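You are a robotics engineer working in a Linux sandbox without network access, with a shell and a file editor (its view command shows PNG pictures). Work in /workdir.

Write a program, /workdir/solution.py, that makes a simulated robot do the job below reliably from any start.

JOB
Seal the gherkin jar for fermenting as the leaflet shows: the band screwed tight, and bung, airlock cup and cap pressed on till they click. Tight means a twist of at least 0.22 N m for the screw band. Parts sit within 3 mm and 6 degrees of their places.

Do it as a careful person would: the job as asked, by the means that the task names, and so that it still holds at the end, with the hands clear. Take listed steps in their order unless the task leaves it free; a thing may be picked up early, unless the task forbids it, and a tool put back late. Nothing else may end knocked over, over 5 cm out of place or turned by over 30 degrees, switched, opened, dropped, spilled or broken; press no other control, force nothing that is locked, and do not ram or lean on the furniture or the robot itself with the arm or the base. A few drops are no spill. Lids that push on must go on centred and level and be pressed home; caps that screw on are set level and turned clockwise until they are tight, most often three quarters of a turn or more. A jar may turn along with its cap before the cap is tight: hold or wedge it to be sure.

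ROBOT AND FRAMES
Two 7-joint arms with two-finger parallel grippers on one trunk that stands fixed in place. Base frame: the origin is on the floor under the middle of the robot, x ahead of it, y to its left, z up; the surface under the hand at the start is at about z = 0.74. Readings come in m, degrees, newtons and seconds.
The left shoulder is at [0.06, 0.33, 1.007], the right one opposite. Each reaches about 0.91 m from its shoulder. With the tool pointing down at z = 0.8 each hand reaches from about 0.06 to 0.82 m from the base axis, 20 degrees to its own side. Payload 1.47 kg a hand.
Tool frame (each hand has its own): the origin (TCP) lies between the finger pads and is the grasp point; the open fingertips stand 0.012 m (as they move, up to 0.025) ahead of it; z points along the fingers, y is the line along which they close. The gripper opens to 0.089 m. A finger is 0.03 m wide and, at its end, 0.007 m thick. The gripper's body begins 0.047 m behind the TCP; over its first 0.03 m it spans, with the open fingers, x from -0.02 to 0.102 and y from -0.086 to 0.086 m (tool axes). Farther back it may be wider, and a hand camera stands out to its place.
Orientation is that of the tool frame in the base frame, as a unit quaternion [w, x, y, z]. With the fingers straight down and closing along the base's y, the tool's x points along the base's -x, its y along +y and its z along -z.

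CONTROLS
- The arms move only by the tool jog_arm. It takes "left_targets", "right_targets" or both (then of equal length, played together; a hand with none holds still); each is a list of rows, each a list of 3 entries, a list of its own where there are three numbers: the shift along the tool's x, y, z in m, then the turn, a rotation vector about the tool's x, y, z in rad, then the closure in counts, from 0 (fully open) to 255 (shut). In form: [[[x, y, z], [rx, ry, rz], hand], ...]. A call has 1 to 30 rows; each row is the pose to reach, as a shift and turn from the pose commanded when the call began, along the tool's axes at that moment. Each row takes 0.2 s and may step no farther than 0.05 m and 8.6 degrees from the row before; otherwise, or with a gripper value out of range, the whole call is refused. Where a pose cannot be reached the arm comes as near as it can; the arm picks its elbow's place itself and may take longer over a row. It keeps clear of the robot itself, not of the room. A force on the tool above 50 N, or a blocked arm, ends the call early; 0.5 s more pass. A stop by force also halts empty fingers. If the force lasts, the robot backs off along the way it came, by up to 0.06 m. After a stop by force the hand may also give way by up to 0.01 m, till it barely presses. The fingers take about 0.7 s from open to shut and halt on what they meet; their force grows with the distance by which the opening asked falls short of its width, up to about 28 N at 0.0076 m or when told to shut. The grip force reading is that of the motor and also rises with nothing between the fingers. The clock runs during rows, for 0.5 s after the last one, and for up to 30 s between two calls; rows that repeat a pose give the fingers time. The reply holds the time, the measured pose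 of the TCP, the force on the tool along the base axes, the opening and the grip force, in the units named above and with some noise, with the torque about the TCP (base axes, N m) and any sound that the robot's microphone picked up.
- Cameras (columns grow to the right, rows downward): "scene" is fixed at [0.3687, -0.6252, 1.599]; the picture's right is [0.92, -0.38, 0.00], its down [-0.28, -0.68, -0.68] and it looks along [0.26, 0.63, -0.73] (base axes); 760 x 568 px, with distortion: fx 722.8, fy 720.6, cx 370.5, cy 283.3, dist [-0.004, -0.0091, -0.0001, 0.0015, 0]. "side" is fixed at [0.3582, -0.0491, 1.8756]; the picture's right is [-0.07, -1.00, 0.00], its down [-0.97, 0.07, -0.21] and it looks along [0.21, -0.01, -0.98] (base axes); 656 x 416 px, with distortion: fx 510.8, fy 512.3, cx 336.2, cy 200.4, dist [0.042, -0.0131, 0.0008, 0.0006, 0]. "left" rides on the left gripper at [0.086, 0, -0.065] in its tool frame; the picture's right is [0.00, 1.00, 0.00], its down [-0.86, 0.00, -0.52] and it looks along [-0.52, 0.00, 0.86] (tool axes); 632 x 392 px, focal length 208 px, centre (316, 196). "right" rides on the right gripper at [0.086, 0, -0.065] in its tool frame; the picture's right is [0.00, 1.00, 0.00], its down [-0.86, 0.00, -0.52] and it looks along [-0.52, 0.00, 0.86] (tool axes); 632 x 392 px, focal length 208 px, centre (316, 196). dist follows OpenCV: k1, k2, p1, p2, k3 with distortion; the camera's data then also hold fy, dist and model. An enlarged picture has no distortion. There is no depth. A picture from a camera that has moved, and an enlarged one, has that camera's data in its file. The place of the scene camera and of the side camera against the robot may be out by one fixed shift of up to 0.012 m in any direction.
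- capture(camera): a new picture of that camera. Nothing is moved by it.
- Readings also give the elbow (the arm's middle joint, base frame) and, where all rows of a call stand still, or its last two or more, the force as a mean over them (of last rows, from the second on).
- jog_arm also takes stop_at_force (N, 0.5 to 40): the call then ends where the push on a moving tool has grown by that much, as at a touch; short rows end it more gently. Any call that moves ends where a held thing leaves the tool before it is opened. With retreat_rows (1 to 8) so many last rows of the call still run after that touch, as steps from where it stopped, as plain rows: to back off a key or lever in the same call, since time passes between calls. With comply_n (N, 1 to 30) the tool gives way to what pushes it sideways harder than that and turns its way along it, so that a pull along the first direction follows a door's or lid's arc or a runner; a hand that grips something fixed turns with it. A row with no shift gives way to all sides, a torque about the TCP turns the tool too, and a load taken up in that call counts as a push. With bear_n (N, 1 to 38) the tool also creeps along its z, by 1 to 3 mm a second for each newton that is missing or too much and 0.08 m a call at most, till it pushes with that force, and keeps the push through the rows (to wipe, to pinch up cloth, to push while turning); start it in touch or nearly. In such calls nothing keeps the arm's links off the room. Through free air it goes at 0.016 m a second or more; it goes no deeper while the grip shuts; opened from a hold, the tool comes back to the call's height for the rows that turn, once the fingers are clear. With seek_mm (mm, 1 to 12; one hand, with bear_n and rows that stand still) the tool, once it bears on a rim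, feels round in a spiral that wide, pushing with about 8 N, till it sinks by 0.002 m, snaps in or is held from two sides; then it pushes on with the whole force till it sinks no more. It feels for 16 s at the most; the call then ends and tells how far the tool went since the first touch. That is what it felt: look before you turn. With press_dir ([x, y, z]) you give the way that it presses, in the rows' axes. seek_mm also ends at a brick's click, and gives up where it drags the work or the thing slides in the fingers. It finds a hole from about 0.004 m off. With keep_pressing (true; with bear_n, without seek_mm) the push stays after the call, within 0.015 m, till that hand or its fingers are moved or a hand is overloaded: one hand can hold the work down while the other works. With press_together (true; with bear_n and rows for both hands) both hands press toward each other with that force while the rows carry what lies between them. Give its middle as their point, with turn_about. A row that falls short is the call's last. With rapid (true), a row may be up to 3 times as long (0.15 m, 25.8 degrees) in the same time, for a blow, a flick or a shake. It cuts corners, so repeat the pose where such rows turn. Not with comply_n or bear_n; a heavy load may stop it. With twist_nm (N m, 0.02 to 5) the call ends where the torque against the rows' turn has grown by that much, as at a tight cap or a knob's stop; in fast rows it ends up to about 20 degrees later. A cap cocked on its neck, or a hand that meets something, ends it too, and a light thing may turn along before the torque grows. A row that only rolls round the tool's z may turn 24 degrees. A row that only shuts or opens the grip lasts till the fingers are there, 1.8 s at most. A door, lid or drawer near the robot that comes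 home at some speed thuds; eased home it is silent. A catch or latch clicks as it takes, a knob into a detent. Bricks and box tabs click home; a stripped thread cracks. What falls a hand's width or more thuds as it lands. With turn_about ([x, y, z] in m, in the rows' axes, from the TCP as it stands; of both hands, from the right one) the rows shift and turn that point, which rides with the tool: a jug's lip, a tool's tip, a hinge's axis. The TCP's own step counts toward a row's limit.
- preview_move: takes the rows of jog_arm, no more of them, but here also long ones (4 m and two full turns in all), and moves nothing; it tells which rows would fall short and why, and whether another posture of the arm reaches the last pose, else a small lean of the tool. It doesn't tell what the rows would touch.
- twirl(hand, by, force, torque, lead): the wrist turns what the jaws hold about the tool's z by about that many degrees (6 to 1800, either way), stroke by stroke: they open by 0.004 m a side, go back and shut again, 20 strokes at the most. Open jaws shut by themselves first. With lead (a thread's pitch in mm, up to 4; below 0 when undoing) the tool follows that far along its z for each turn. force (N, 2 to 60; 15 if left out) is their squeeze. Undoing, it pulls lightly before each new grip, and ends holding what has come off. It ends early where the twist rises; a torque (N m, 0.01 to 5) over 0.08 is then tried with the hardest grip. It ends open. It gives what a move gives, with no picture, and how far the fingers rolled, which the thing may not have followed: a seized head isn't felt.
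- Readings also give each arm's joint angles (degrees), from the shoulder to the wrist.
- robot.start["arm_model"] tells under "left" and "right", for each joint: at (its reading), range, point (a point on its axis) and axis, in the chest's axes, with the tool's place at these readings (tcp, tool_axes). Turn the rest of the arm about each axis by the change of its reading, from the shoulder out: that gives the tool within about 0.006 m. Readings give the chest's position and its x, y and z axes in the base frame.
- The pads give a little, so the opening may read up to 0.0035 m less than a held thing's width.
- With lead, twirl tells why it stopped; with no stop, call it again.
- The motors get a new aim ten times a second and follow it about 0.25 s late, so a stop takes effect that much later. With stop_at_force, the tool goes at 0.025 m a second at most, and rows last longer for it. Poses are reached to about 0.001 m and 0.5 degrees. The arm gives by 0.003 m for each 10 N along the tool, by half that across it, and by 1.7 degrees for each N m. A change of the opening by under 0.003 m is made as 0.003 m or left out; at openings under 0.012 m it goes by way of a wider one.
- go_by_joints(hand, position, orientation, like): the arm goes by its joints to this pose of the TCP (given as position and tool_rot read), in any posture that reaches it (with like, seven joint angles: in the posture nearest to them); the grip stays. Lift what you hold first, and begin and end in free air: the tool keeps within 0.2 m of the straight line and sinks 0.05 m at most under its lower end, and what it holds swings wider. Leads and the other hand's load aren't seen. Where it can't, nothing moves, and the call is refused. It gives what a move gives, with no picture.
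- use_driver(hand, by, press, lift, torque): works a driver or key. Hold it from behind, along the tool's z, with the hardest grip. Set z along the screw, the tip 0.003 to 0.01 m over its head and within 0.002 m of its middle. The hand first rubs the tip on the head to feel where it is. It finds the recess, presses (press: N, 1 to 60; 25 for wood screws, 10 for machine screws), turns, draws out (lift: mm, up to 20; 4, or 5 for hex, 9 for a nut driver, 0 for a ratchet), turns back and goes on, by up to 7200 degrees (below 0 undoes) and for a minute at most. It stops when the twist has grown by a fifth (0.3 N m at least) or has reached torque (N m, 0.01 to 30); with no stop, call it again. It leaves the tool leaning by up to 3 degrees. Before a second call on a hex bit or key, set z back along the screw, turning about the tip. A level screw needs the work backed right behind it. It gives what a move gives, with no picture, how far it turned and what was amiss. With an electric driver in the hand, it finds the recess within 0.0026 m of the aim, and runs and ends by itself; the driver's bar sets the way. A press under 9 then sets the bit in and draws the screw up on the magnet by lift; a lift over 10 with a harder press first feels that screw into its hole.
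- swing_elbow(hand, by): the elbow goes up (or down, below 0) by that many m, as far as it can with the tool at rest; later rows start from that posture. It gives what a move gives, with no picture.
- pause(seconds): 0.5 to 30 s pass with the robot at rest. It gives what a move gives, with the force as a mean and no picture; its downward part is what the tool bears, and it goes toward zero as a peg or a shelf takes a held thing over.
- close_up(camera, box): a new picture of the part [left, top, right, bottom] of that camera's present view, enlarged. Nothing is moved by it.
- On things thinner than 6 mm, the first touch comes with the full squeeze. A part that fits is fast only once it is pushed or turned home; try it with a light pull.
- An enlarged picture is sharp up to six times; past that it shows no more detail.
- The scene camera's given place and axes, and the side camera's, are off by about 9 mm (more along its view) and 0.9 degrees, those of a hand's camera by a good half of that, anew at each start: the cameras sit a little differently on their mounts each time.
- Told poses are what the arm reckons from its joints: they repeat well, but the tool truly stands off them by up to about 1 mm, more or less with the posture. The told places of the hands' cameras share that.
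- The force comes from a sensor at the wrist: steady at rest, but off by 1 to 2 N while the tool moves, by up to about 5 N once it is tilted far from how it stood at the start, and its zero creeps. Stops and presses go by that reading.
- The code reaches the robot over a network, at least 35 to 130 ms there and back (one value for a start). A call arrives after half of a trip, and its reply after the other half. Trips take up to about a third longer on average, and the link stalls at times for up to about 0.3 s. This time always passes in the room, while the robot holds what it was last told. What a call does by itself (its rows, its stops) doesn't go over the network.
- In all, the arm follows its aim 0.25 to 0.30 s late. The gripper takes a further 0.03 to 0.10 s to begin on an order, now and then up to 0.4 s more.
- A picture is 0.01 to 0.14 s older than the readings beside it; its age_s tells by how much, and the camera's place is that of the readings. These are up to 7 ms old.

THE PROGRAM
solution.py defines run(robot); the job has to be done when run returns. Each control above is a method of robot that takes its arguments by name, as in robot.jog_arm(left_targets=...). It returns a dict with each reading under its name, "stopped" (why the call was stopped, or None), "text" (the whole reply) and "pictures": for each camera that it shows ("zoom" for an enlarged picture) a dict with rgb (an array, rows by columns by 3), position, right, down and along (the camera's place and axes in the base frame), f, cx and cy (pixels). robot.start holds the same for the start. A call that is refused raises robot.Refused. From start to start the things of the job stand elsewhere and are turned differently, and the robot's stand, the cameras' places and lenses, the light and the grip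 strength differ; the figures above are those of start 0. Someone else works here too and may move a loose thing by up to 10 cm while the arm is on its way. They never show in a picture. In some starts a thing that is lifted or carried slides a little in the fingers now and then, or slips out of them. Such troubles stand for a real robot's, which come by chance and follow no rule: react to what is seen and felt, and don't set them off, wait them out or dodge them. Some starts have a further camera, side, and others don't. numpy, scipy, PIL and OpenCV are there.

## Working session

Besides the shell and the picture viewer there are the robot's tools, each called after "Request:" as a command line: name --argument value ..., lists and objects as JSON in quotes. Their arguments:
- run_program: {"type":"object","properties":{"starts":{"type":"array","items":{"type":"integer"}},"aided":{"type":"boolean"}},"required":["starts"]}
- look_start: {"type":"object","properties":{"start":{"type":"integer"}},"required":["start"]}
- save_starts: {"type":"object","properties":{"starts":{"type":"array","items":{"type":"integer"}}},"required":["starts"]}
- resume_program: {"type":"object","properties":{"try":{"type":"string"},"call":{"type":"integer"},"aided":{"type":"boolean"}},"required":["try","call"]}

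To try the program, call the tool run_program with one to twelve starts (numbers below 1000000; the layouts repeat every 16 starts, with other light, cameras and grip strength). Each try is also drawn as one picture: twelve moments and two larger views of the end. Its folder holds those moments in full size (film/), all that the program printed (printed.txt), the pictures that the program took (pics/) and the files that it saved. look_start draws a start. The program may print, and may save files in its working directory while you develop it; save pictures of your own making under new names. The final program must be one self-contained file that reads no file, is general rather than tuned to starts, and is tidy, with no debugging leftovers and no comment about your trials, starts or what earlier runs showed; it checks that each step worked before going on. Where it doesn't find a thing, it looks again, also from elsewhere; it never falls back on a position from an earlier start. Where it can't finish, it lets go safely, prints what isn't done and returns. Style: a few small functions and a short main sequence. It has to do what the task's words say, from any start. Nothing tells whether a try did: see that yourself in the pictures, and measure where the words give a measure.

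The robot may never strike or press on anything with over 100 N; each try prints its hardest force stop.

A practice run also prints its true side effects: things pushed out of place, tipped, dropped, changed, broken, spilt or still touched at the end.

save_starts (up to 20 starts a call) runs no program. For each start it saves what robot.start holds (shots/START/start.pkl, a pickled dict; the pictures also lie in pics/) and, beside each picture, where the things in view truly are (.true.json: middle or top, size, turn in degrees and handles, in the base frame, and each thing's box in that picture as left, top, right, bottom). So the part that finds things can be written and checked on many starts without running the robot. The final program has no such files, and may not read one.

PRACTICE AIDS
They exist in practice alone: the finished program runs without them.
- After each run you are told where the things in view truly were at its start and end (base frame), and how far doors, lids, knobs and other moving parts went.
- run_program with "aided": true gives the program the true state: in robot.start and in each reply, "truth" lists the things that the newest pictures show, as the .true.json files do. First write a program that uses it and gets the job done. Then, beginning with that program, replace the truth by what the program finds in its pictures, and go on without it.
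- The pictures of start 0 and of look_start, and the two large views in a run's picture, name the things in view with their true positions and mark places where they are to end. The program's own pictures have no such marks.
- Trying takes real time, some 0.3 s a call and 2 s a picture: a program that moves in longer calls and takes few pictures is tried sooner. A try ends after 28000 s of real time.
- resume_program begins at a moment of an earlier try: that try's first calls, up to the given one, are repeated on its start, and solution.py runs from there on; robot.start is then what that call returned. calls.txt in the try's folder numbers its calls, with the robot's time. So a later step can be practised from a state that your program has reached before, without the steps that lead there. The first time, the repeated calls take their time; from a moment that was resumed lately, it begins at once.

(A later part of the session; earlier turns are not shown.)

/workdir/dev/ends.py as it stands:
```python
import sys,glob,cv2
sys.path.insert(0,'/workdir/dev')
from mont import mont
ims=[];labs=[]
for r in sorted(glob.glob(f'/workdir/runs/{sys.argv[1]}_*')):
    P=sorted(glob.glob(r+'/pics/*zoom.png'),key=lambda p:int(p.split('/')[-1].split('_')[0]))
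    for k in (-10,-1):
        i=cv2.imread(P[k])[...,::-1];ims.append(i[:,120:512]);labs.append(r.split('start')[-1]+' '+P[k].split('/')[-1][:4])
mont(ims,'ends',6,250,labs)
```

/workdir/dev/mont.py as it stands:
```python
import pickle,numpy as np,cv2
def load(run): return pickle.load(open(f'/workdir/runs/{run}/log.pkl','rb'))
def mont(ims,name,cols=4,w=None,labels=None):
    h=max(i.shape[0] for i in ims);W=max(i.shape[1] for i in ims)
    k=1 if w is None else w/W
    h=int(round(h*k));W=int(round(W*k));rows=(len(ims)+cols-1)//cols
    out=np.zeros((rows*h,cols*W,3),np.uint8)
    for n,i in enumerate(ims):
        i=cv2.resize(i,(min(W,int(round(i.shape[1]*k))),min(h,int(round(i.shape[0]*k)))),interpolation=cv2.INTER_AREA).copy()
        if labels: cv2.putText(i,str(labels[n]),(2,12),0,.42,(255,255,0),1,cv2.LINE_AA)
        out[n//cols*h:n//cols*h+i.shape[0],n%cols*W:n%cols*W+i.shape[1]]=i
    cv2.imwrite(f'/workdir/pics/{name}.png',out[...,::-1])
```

View /workdir/pics/ends.png

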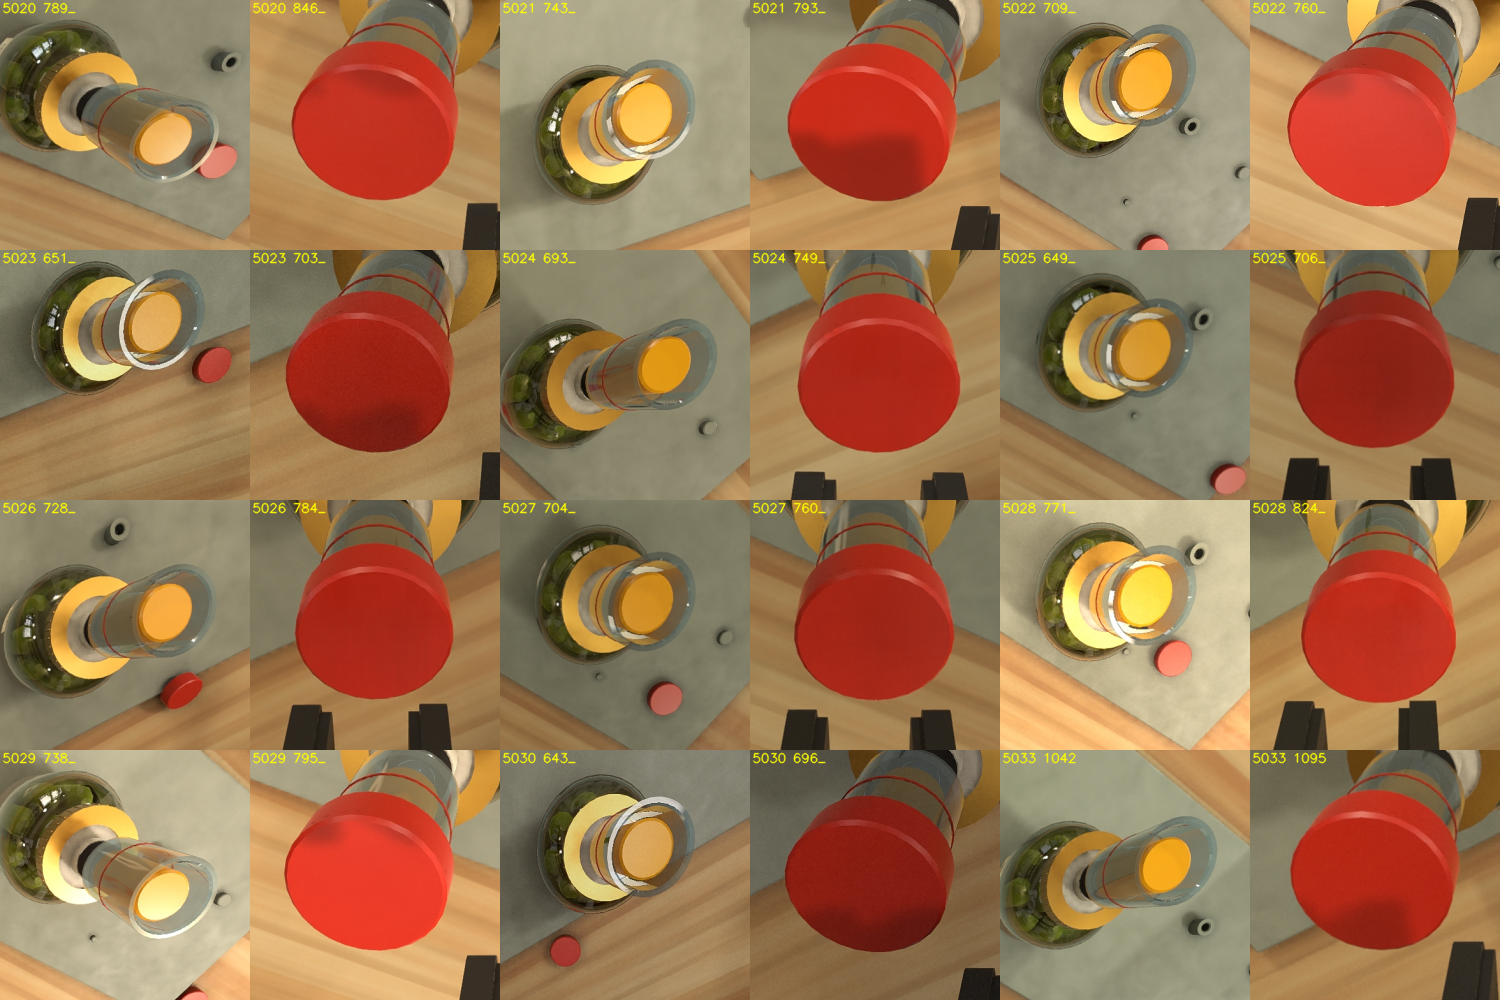

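Request:
run_program --starts '[5031,5032,5034,5035,5036,5037,5038,5039,5040,5041,5042,5043]'

```text
start 5031: the program ran to its end; ended at 981 s after 644 calls; force stops 0; side effects: none; picture: runs/090_start5031/film.png
truly, at the start (base frame, m): gherkin jar middle [0.645, 0.056, 0.829], turned -90.0 degrees; pickle weight middle [0.576, -0.161, 0.765], turned -5.0 degrees; rubber jar seal middle [0.572, 0.164, 0.759], turned 3.0 degrees; holed jar lid middle [0.764, -0.002, 0.764], turned -145.0 degrees; airlock bell middle [0.724, -0.241, 0.777], turned -61.0 degrees; screw band middle [0.692, 0.375, 0.757], turned -2.0 degrees; rubber bung middle [0.517, 0.039, 0.75], turned 169.0 degrees; airlock cup middle [0.764, -0.177, 0.771], turned -143.0 degrees; airlock cap middle [0.62, -0.252, 0.757], turned -14.0 degrees
truly, at the end (base frame, m): gherkin jar middle [0.6, -0.002, 0.829], turned -90.0 degrees; pickle weight middle [0.6, -0.002, 0.889], turned 5.0 degrees; rubber jar seal middle [0.6, -0.002, 0.902], turned 1.0 degrees; holed jar lid middle [0.601, -0.003, 0.911], turned -130.0 degrees; airlock bell middle [0.6, -0.002, 0.969], turned -46.0 degrees; screw band middle [0.6, -0.002, 0.903], turned 91.0 degrees; rubber bung middle [0.601, -0.003, 0.921], turned 84.0 degrees; airlock cup middle [0.6, -0.003, 0.956], turned 142.0 degrees; airlock cap middle [0.6, -0.003, 0.993], turned -65.0 degrees
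The jar is sealed.

start 5032: the program ran to its end; ended at 1180 s after 730 calls; force stops 0; side effects: none; picture: runs/090_start5032/film.png
truly, at the start (base frame, m): gherkin jar middle [0.759, 0.273, 0.829], turned -142.0 degrees; pickle weight middle [0.52, 0.396, 0.76], turned -126.0 degrees; rubber jar seal middle [0.522, 0.024, 0.755], turned -170.0 degrees; holed jar lid middle [0.773, 0.151, 0.764], turned -67.0 degrees; airlock bell middle [0.698, -0.169, 0.777], turned 22.0 degrees; screw band middle [0.71, 0.409, 0.76], turned 164.0 degrees; rubber bung middle [0.63, 0.0, 0.764], turned -122.0 degrees; airlock cup middle [0.774, 0.077, 0.771], turned 40.0 degrees; airlock cap middle [0.533, -0.145, 0.761], turned 124.0 degrees; pickling board middle [0.66, 0.1, 0.755], turned -90.0 degrees
truly, at the end (base frame, m): gherkin jar middle [0.589, 0.133, 0.829], turned -166.0 degrees; pickle weight middle [0.59, 0.132, 0.889], turned 143.0 degrees; rubber jar seal middle [0.589, 0.133, 0.902], turned 23.0 degrees; holed jar lid middle [0.589, 0.132, 0.911], turned -76.0 degrees; airlock bell middle [0.588, 0.133, 0.969], turned 56.0 degrees; screw band middle [0.589, 0.133, 0.903], turned -103.0 degrees; rubber bung middle [0.589, 0.132, 0.921], turned -65.0 degrees; airlock cup middle [0.589, 0.132, 0.956], turned -141.0 degrees; airlock cap middle [0.589, 0.132, 0.993], turned 147.0 degrees
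bung: the bung isn't in the fingers
The jar is sealed.

start 5034: the program ran to its end; ended at 1132 s after 720 calls; force stops 0; side effects: none; picture: runs/090_start5034/film.png
truly, at the start (base frame, m): gherkin jar middle [0.689, -0.211, 0.829], turned -178.0 degrees; pickle weight middle [0.668, 0.129, 0.765], turned -122.0 degrees; rubber jar seal middle [0.564, 0.038, 0.754], turned -20.0 degrees; holed jar lid middle [0.754, 0.171, 0.764], turned 125.0 degrees; airlock bell middle [0.78, -0.317, 0.777], turned 47.0 degrees; screw band middle [0.791, 0.277, 0.759], turned -57.0 degrees; rubber bung middle [0.598, -0.116, 0.764], turned 178.0 degrees; airlock cup middle [0.859, 0.081, 0.759], turned 101.0 degrees; airlock cap middle [0.594, -0.25, 0.761], turned 151.0 degrees; pickling board middle [0.705, -0.035, 0.755], turned -90.0 degrees
truly, at the end (base frame, m): gherkin jar middle [0.633, -0.046, 0.829], turned -157.0 degrees; pickle weight middle [0.634, -0.046, 0.889], turned -152.0 degrees; rubber jar seal middle [0.633, -0.046, 0.902], turned 21.0 degrees; holed jar lid middle [0.634, -0.046, 0.911], turned 105.0 degrees; airlock bell middle [0.633, -0.046, 0.969], turned 67.0 degrees; screw band middle [0.633, -0.046, 0.903], turned 38.0 degrees; rubber bung middle [0.634, -0.046, 0.921], turned 16.0 degrees; airlock cup middle [0.634, -0.046, 0.956], turned 44.0 degrees; airlock cap middle [0.634, -0.046, 0.993], turned 171.0 degrees
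The jar is sealed.

start 5035: the program ran to its end; ended at 1143 s after 761 calls; force stops 0; side effects: none; picture: runs/090_start5035/film.png
truly, at the start (base frame, m): gherkin jar middle [0.643, 0.025, 0.829], turned -92.0 degrees; pickle weight middle [0.557, -0.132, 0.765], turned -177.0 degrees; rubber jar seal middle [0.585, 0.28, 0.759], turned 73.0 degrees; holed jar lid middle [0.701, 0.12, 0.764], turned 168.0 degrees; airlock bell middle [0.756, -0.319, 0.751], turned 176.0 degrees; screw band middle [0.761, 0.327, 0.762], turned -162.0 degrees; rubber bung middle [0.554, -0.003, 0.764], turned -123.0 degrees; airlock cup middle [0.74, 0.024, 0.771], turned 152.0 degrees; airlock cap middle [0.613, -0.21, 0.761], turned 178.0 degrees; pickling board middle [0.658, 0.025, 0.755], turned -92.0 degrees
truly, at the end (base frame, m): gherkin jar middle [0.589, 0.107, 0.829], turned -81.0 degrees; pickle weight middle [0.59, 0.107, 0.889], turned -167.0 degrees; rubber jar seal middle [0.589, 0.107, 0.902], turned 42.0 degrees; holed jar lid middle [0.59, 0.107, 0.911], turned 157.0 degrees; airlock bell middle [0.59, 0.108, 0.969], turned -44.0 degrees; screw band middle [0.589, 0.107, 0.903], turned -58.0 degrees; rubber bung middle [0.59, 0.107, 0.921], turned -72.0 degrees; airlock cup middle [0.59, 0.107, 0.956], turned 161.0 degrees; airlock cap middle [0.59, 0.107, 0.993], turned -17.0 degrees
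seal: the left arm was stopped in row 1 (left hand): the held thing left the tool; the commanded pose is now the measured one
lid: the lid isn't where it should be
The jar is sealed.

start 5036: the program ran to its end; ended at 1101 s after 671 calls; force stops 1, the hardest at 50 N; side effects: none; picture: runs/090_start5036/film.png
truly, at the start (base frame, m): gherkin jar middle [0.693, -0.132, 0.829], turned -173.0 degrees; pickle weight middle [0.532, -0.258, 0.751], turned -40.0 degrees; rubber jar seal middle [0.579, -0.151, 0.759], turned 76.0 degrees; holed jar lid middle [0.691, 0.111, 0.764], turned -129.0 degrees; airlock bell middle [0.772, -0.446, 0.751], turned -2.0 degrees; screw band middle [0.807, 0.149, 0.763], turned 58.0 degrees; rubber bung middle [0.548, 0.0, 0.75], turned -91.0 degrees; airlock cup middle [0.738, -0.282, 0.771], turned 86.0 degrees; airlock cap middle [0.638, -0.308, 0.761], turned 86.0 degrees; pickling board middle [0.688, -0.113, 0.755], turned -91.0 degrees
truly, at the end (base frame, m): gherkin jar middle [0.642, -0.067, 0.829], turned -173.0 degrees; pickle weight middle [0.642, -0.067, 0.889], turned -21.0 degrees; rubber jar seal middle [0.642, -0.067, 0.902], turned -35.0 degrees; holed jar lid middle [0.642, -0.067, 0.911], turned -139.0 degrees; airlock bell middle [0.641, -0.068, 0.969], turned 106.0 degrees; screw band middle [0.642, -0.067, 0.903], turned -148.0 degrees; rubber bung middle [0.642, -0.067, 0.921], turned -83.0 degrees; airlock cup middle [0.642, -0.067, 0.956], turned 149.0 degrees; airlock cap middle [0.641, -0.068, 0.993], turned 97.0 degrees
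The jar is sealed.

start 5037: the program ran to its end; ended at 1192 s after 776 calls; force stops 0; side effects: none; picture: runs/090_start5037/film.png
truly, at the start (base frame, m): gherkin jar middle [0.625, 0.053, 0.829], turned 93.0 degrees; pickle weight middle [0.441, 0.197, 0.751], turned -146.0 degrees; rubber jar seal middle [0.524, 0.051, 0.759], turned -147.0 degrees; holed jar lid middle [0.619, -0.061, 0.764], turned -149.0 degrees; airlock bell middle [0.686, -0.207, 0.777], turned -30.0 degrees; screw band middle [0.675, 0.305, 0.763], turned -68.0 degrees; rubber bung middle [0.448, -0.129, 0.75], turned 64.0 degrees; airlock cup middle [0.734, 0.016, 0.771], turned 153.0 degrees; airlock cap middle [0.546, -0.199, 0.761], turned -54.0 degrees; pickling board middle [0.61, 0.05, 0.755], turned -90.0 degrees
truly, at the end (base frame, m): gherkin jar middle [0.597, 0.12, 0.829], turned 103.0 degrees; pickle weight middle [0.597, 0.121, 0.889], turned -156.0 degrees; rubber jar seal middle [0.597, 0.12, 0.902], turned -160.0 degrees; holed jar lid middle [0.597, 0.12, 0.911], turned -128.0 degrees; airlock bell middle [0.598, 0.121, 0.969], turned 0.0 degrees; screw band middle [0.597, 0.12, 0.903], turned 86.0 degrees; rubber bung middle [0.597, 0.12, 0.921], turned -93.0 degrees; airlock cup middle [0.597, 0.12, 0.956], turned -155.0 degrees; airlock cap middle [0.597, 0.12, 0.993], turned -23.0 degrees
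bung: the left arm was stopped in row 7 (left hand): the held thing left the tool; the commanded pose is now the measured one
The jar is sealed.

start 5038: the program ran to its end; ended at 972 s after 634 calls; force stops 0; side effects: none; picture: runs/090_start5038/film.png
truly, at the start (base frame, m): gherkin jar middle [0.661, -0.003, 0.829], turned -13.0 degrees; pickle weight middle [0.55, 0.036, 0.765], turned -136.0 degrees; rubber jar seal middle [0.593, 0.259, 0.759], turned -22.0 degrees; holed jar lid middle [0.64, 0.16, 0.764], turned -1.0 degrees; airlock bell middle [0.699, -0.292, 0.777], turned 27.0 degrees; screw band middle [0.755, 0.238, 0.763], turned 30.0 degrees; rubber bung middle [0.599, -0.138, 0.764], turned 123.0 degrees; airlock cup middle [0.752, -0.146, 0.771], turned -66.0 degrees; airlock cap middle [0.515, -0.255, 0.761], turned 148.0 degrees
truly, at the end (base frame, m): gherkin jar middle [0.628, -0.036, 0.829], turned -13.0 degrees; pickle weight middle [0.628, -0.036, 0.889], turned 153.0 degrees; rubber jar seal middle [0.628, -0.036, 0.902], turned -152.0 degrees; holed jar lid middle [0.628, -0.037, 0.911], turned -11.0 degrees; airlock bell middle [0.628, -0.037, 0.969], turned 56.0 degrees; screw band middle [0.628, -0.036, 0.903], turned -177.0 degrees; rubber bung middle [0.628, -0.037, 0.921], turned -136.0 degrees; airlock cup middle [0.628, -0.037, 0.956], turned 154.0 degrees; airlock cap middle [0.628, -0.037, 0.993], turned 166.0 degrees
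The jar is sealed.

start 5039: the program ran to its end; ended at 985 s after 659 calls; force stops 0; side effects: none; picture: runs/090_start5039/film.png
truly, at the start (base frame, m): gherkin jar middle [0.704, 0.047, 0.829], turned 161.0 degrees; pickle weight middle [0.507, 0.257, 0.765], turned -73.0 degrees; rubber jar seal middle [0.537, 0.001, 0.759], turned -162.0 degrees; holed jar lid middle [0.7, 0.203, 0.764], turned 140.0 degrees; airlock bell middle [0.598, -0.238, 0.777], turned 27.0 degrees; screw band middle [0.679, 0.304, 0.763], turned -111.0 degrees; rubber bung middle [0.443, 0.018, 0.75], turned -39.0 degrees; airlock cup middle [0.586, -0.171, 0.771], turned -142.0 degrees; airlock cap middle [0.452, -0.049, 0.747], turned 31.0 degrees; pickling board middle [0.613, 0.021, 0.755], turned -90.0 degrees
truly, at the end (base frame, m): gherkin jar middle [0.544, 0.106, 0.829], turned 161.0 degrees; pickle weight middle [0.546, 0.105, 0.889], turned -83.0 degrees; rubber jar seal middle [0.544, 0.106, 0.902], turned 175.0 degrees; holed jar lid middle [0.544, 0.106, 0.911], turned 130.0 degrees; airlock bell middle [0.543, 0.105, 0.969], turned 48.0 degrees; screw band middle [0.544, 0.106, 0.903], turned 43.0 degrees; rubber bung middle [0.544, 0.106, 0.921], turned -4.0 degrees; airlock cup middle [0.544, 0.105, 0.956], turned 171.0 degrees; airlock cap middle [0.543, 0.105, 0.993], turned 21.0 degrees
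The jar is sealed.

start 5040: the program ran to its end; ended at 1000 s after 666 calls; force stops 0; side effects: none; picture: runs/090_start5040/film.png
truly, at the start (base frame, m): gherkin jar middle [0.656, 0.032, 0.829], turned 86.0 degrees; pickle weight middle [0.6, 0.207, 0.765], turned -15.0 degrees; rubber jar seal middle [0.527, 0.163, 0.759], turned -168.0 degrees; holed jar lid middle [0.712, 0.223, 0.764], turned 60.0 degrees; airlock bell middle [0.718, -0.155, 0.777], turned 64.0 degrees; screw band middle [0.69, 0.408, 0.763], turned -91.0 degrees; rubber bung middle [0.556, -0.062, 0.764], turned 5.0 degrees; airlock cup middle [0.745, 0.097, 0.771], turned 161.0 degrees; airlock cap middle [0.507, 0.087, 0.756], turned -168.0 degrees; pickling board middle [0.649, 0.115, 0.755], turned -90.0 degrees
truly, at the end (base frame, m): gherkin jar middle [0.592, 0.056, 0.829], turned 88.0 degrees; pickle weight middle [0.592, 0.056, 0.889], turned -36.0 degrees; rubber jar seal middle [0.592, 0.056, 0.902], turned 162.0 degrees; holed jar lid middle [0.593, 0.056, 0.911], turned 44.0 degrees; airlock bell middle [0.592, 0.056, 0.969], turned 85.0 degrees; screw band middle [0.592, 0.056, 0.903], turned 45.0 degrees; rubber bung middle [0.593, 0.056, 0.921], turned 60.0 degrees; airlock cup middle [0.593, 0.056, 0.956], turned -154.0 degrees; airlock cap middle [0.593, 0.056, 0.993], turned 73.0 degrees
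The jar is sealed.

start 5041: the program ran to its end; ended at 930 s after 636 calls; force stops 0; side effects: none; picture: runs/090_start5041/film.png
truly, at the start (base frame, m): gherkin jar middle [0.653, -0.105, 0.829], turned 75.0 degrees; pickle weight middle [0.458, -0.141, 0.751], turned -42.0 degrees; rubber jar seal middle [0.437, 0.124, 0.745], turned 102.0 degrees; holed jar lid middle [0.67, 0.045, 0.764], turned 89.0 degrees; airlock bell middle [0.72, -0.29, 0.777], turned 21.0 degrees; screw band middle [0.597, 0.245, 0.763], turned -145.0 degrees; rubber bung middle [0.533, 0.024, 0.764], turned -89.0 degrees; airlock cup middle [0.593, 0.076, 0.771], turned 155.0 degrees; airlock cap middle [0.537, -0.339, 0.761], turned -94.0 degrees
truly, at the end (base frame, m): gherkin jar middle [0.566, -0.082, 0.829], turned 84.0 degrees; pickle weight middle [0.567, -0.082, 0.889], turned -4.0 degrees; rubber jar seal middle [0.566, -0.082, 0.902], turned 99.0 degrees; holed jar lid middle [0.566, -0.082, 0.911], turned 78.0 degrees; airlock bell middle [0.566, -0.083, 0.969], turned 16.0 degrees; screw band middle [0.566, -0.082, 0.903], turned -2.0 degrees; rubber bung middle [0.566, -0.082, 0.921], turned -133.0 degrees; airlock cup middle [0.566, -0.082, 0.956], turned 120.0 degrees; airlock cap middle [0.566, -0.083, 0.993], turned -65.0 degrees
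The jar is sealed.

start 5042: the program ran to its end; ended at 1075 s after 695 calls; force stops 0; side effects: none; picture: runs/090_start5042/film.png
truly, at the start (base frame, m): gherkin jar middle [0.69, 0.149, 0.829], turned 118.0 degrees; pickle weight middle [0.493, 0.069, 0.765], turned 33.0 degrees; rubber jar seal middle [0.477, 0.338, 0.754], turned -91.0 degrees; holed jar lid middle [0.601, 0.275, 0.764], turned 28.0 degrees; airlock bell middle [0.693, -0.209, 0.777], turned 53.0 degrees; screw band middle [0.708, 0.311, 0.763], turned 158.0 degrees; rubber bung middle [0.541, -0.181, 0.764], turned 153.0 degrees; airlock cup middle [0.697, -0.095, 0.771], turned 36.0 degrees; airlock cap middle [0.469, -0.072, 0.758], turned -168.0 degrees
truly, at the end (base frame, m): gherkin jar middle [0.594, 0.041, 0.829], turned 108.0 degrees; pickle weight middle [0.596, 0.04, 0.889], turned 163.0 degrees; rubber jar seal middle [0.594, 0.041, 0.902], turned 40.0 degrees; holed jar lid middle [0.595, 0.04, 0.911], turned 8.0 degrees; airlock bell middle [0.594, 0.041, 0.969], turned 76.0 degrees; screw band middle [0.594, 0.041, 0.903], turned -58.0 degrees; rubber bung middle [0.595, 0.04, 0.921], turned 172.0 degrees; airlock cup middle [0.594, 0.041, 0.956], turned -168.0 degrees; airlock cap middle [0.594, 0.041, 0.993], turned -24.0 degrees
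seal: the seal isn't where it should be
The jar is sealed.

start 5043: the program ran to its end; ended at 1026 s after 703 calls; force stops 0; side effects: none; picture: runs/090_start5043/film.png
truly, at the start (base frame, m): gherkin jar middle [0.766, 0.051, 0.824], turned -5.0 degrees; pickle weight middle [0.447, 0.006, 0.751], turned 169.0 degrees; rubber jar seal middle [0.446, 0.219, 0.745], turned 177.0 degrees; holed jar lid middle [0.591, 0.056, 0.764], turned 130.0 degrees; airlock bell middle [0.617, -0.329, 0.763], turned -37.0 degrees; screw band middle [0.676, 0.271, 0.763], turned -128.0 degrees; rubber bung middle [0.509, -0.005, 0.764], turned 161.0 degrees; airlock cup middle [0.622, -0.209, 0.771], turned 158.0 degrees; airlock cap middle [0.561, -0.217, 0.761], turned 163.0 degrees; pickling board middle [0.61, 0.0, 0.755], turned -90.0 degrees
truly, at the end (base frame, m): gherkin jar middle [0.593, -0.062, 0.829], turned 22.0 degrees; pickle weight middle [0.594, -0.063, 0.889], turned 160.0 degrees; rubber jar seal middle [0.593, -0.062, 0.902], turned 155.0 degrees; holed jar lid middle [0.593, -0.062, 0.911], turned 100.0 degrees; airlock bell middle [0.592, -0.062, 0.969], turned -10.0 degrees; screw band middle [0.593, -0.062, 0.903], turned 19.0 degrees; rubber bung middle [0.593, -0.062, 0.921], turned 77.0 degrees; airlock cup middle [0.593, -0.062, 0.956], turned 123.0 degrees; airlock cap middle [0.592, -0.062, 0.993], turned -177.0 degrees
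weight: the jar isn't where it should be
The jar is sealed.
```

```bash
cd /workdir && python dev/ends.py 090; md5sum solution.py runs/090_start5043/solution.py; for f in runs/089*/printed.txt runs/090*/printed.txt; do grep -v "is sealed" $f | cut -c1-60 | sed "s|^|${f:14:4} |"; done
```

```text
cc504d4ab902032e172a6f6a0aa2f0b1  solution.py
cc504d4ab902032e172a6f6a0aa2f0b1  runs/090_start5043/solution.py
5020 lid: the lid isn't where it should be
5021 lid: the left arm was stopped in row 4 (left hand): the held
5022 cap: the right arm was stopped in row 7 (right hand): the he
5024 band: the left arm was stopped in row 14 (left hand): the he
5027 weight: the jar isn't where it should be
5028 lid: the lid isn't in the fingers
5029 band: the band isn't where it should be
5033 weight: the weight isn't where it should be
5033 weight: the right arm was stopped in row 14 (right hand): th
5033 weight: the weight lies otherwise than it seemed
5033 band: the right arm fell short
5032 bung: the bung isn't in the fingers
5035 seal: the left arm was stopped in row 1 (left hand): the hel
5035 lid: the lid isn't where it should be
5037 bung: the left arm was stopped in row 7 (left hand): the hel
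5042 seal: the seal isn't where it should be
5043 weight: the jar isn't where it should be
```

View /workdir/pics/ends.png

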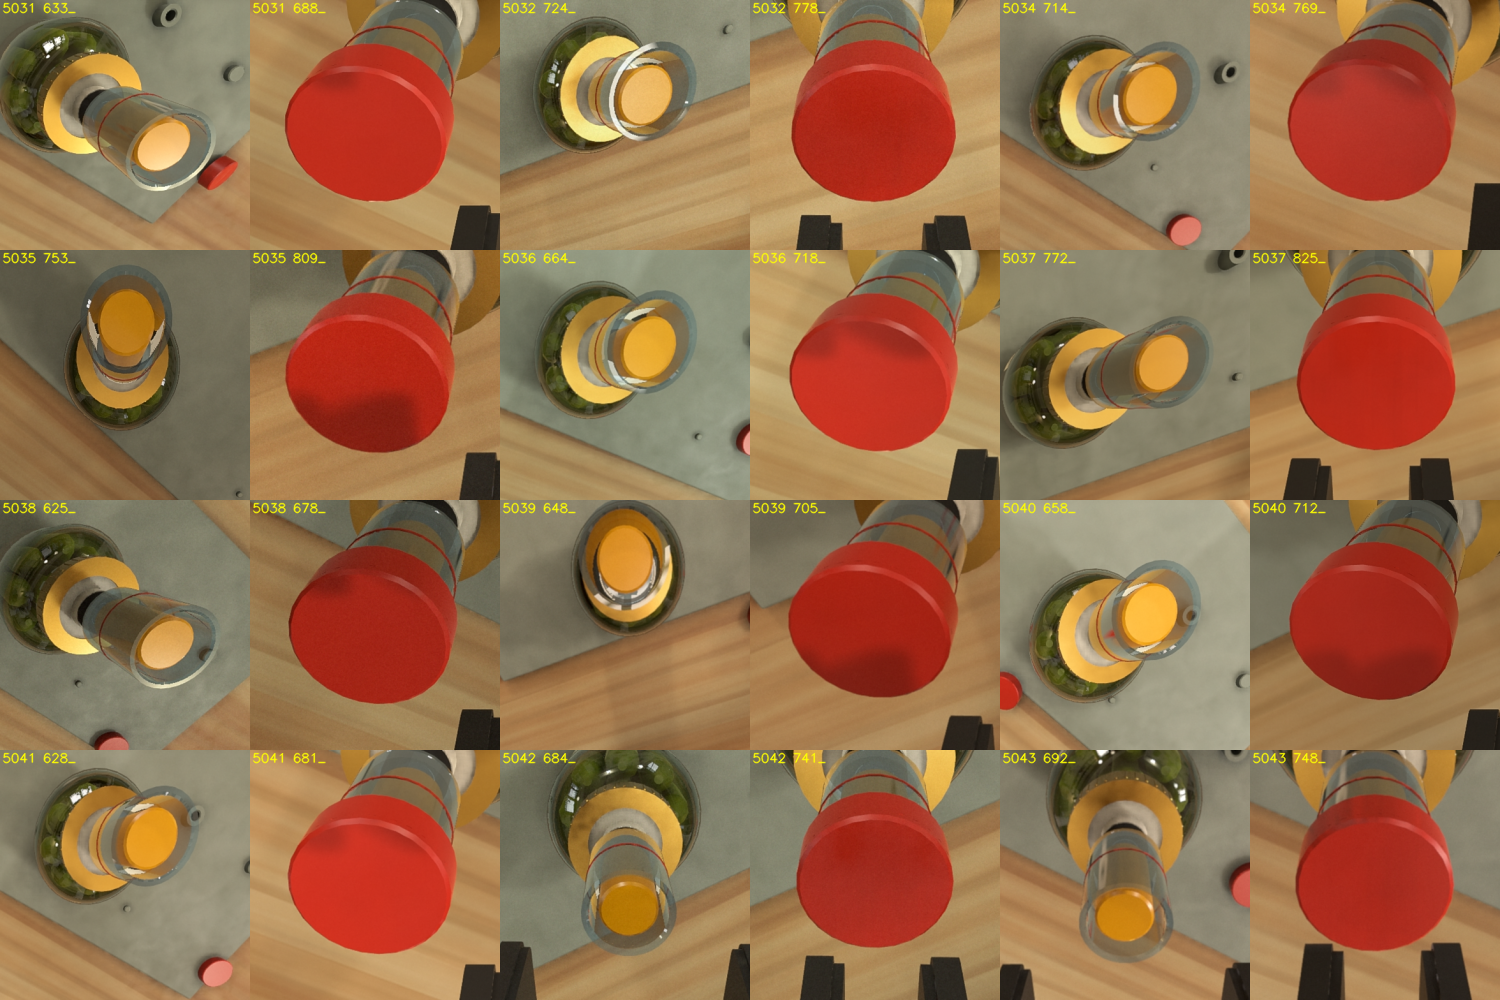

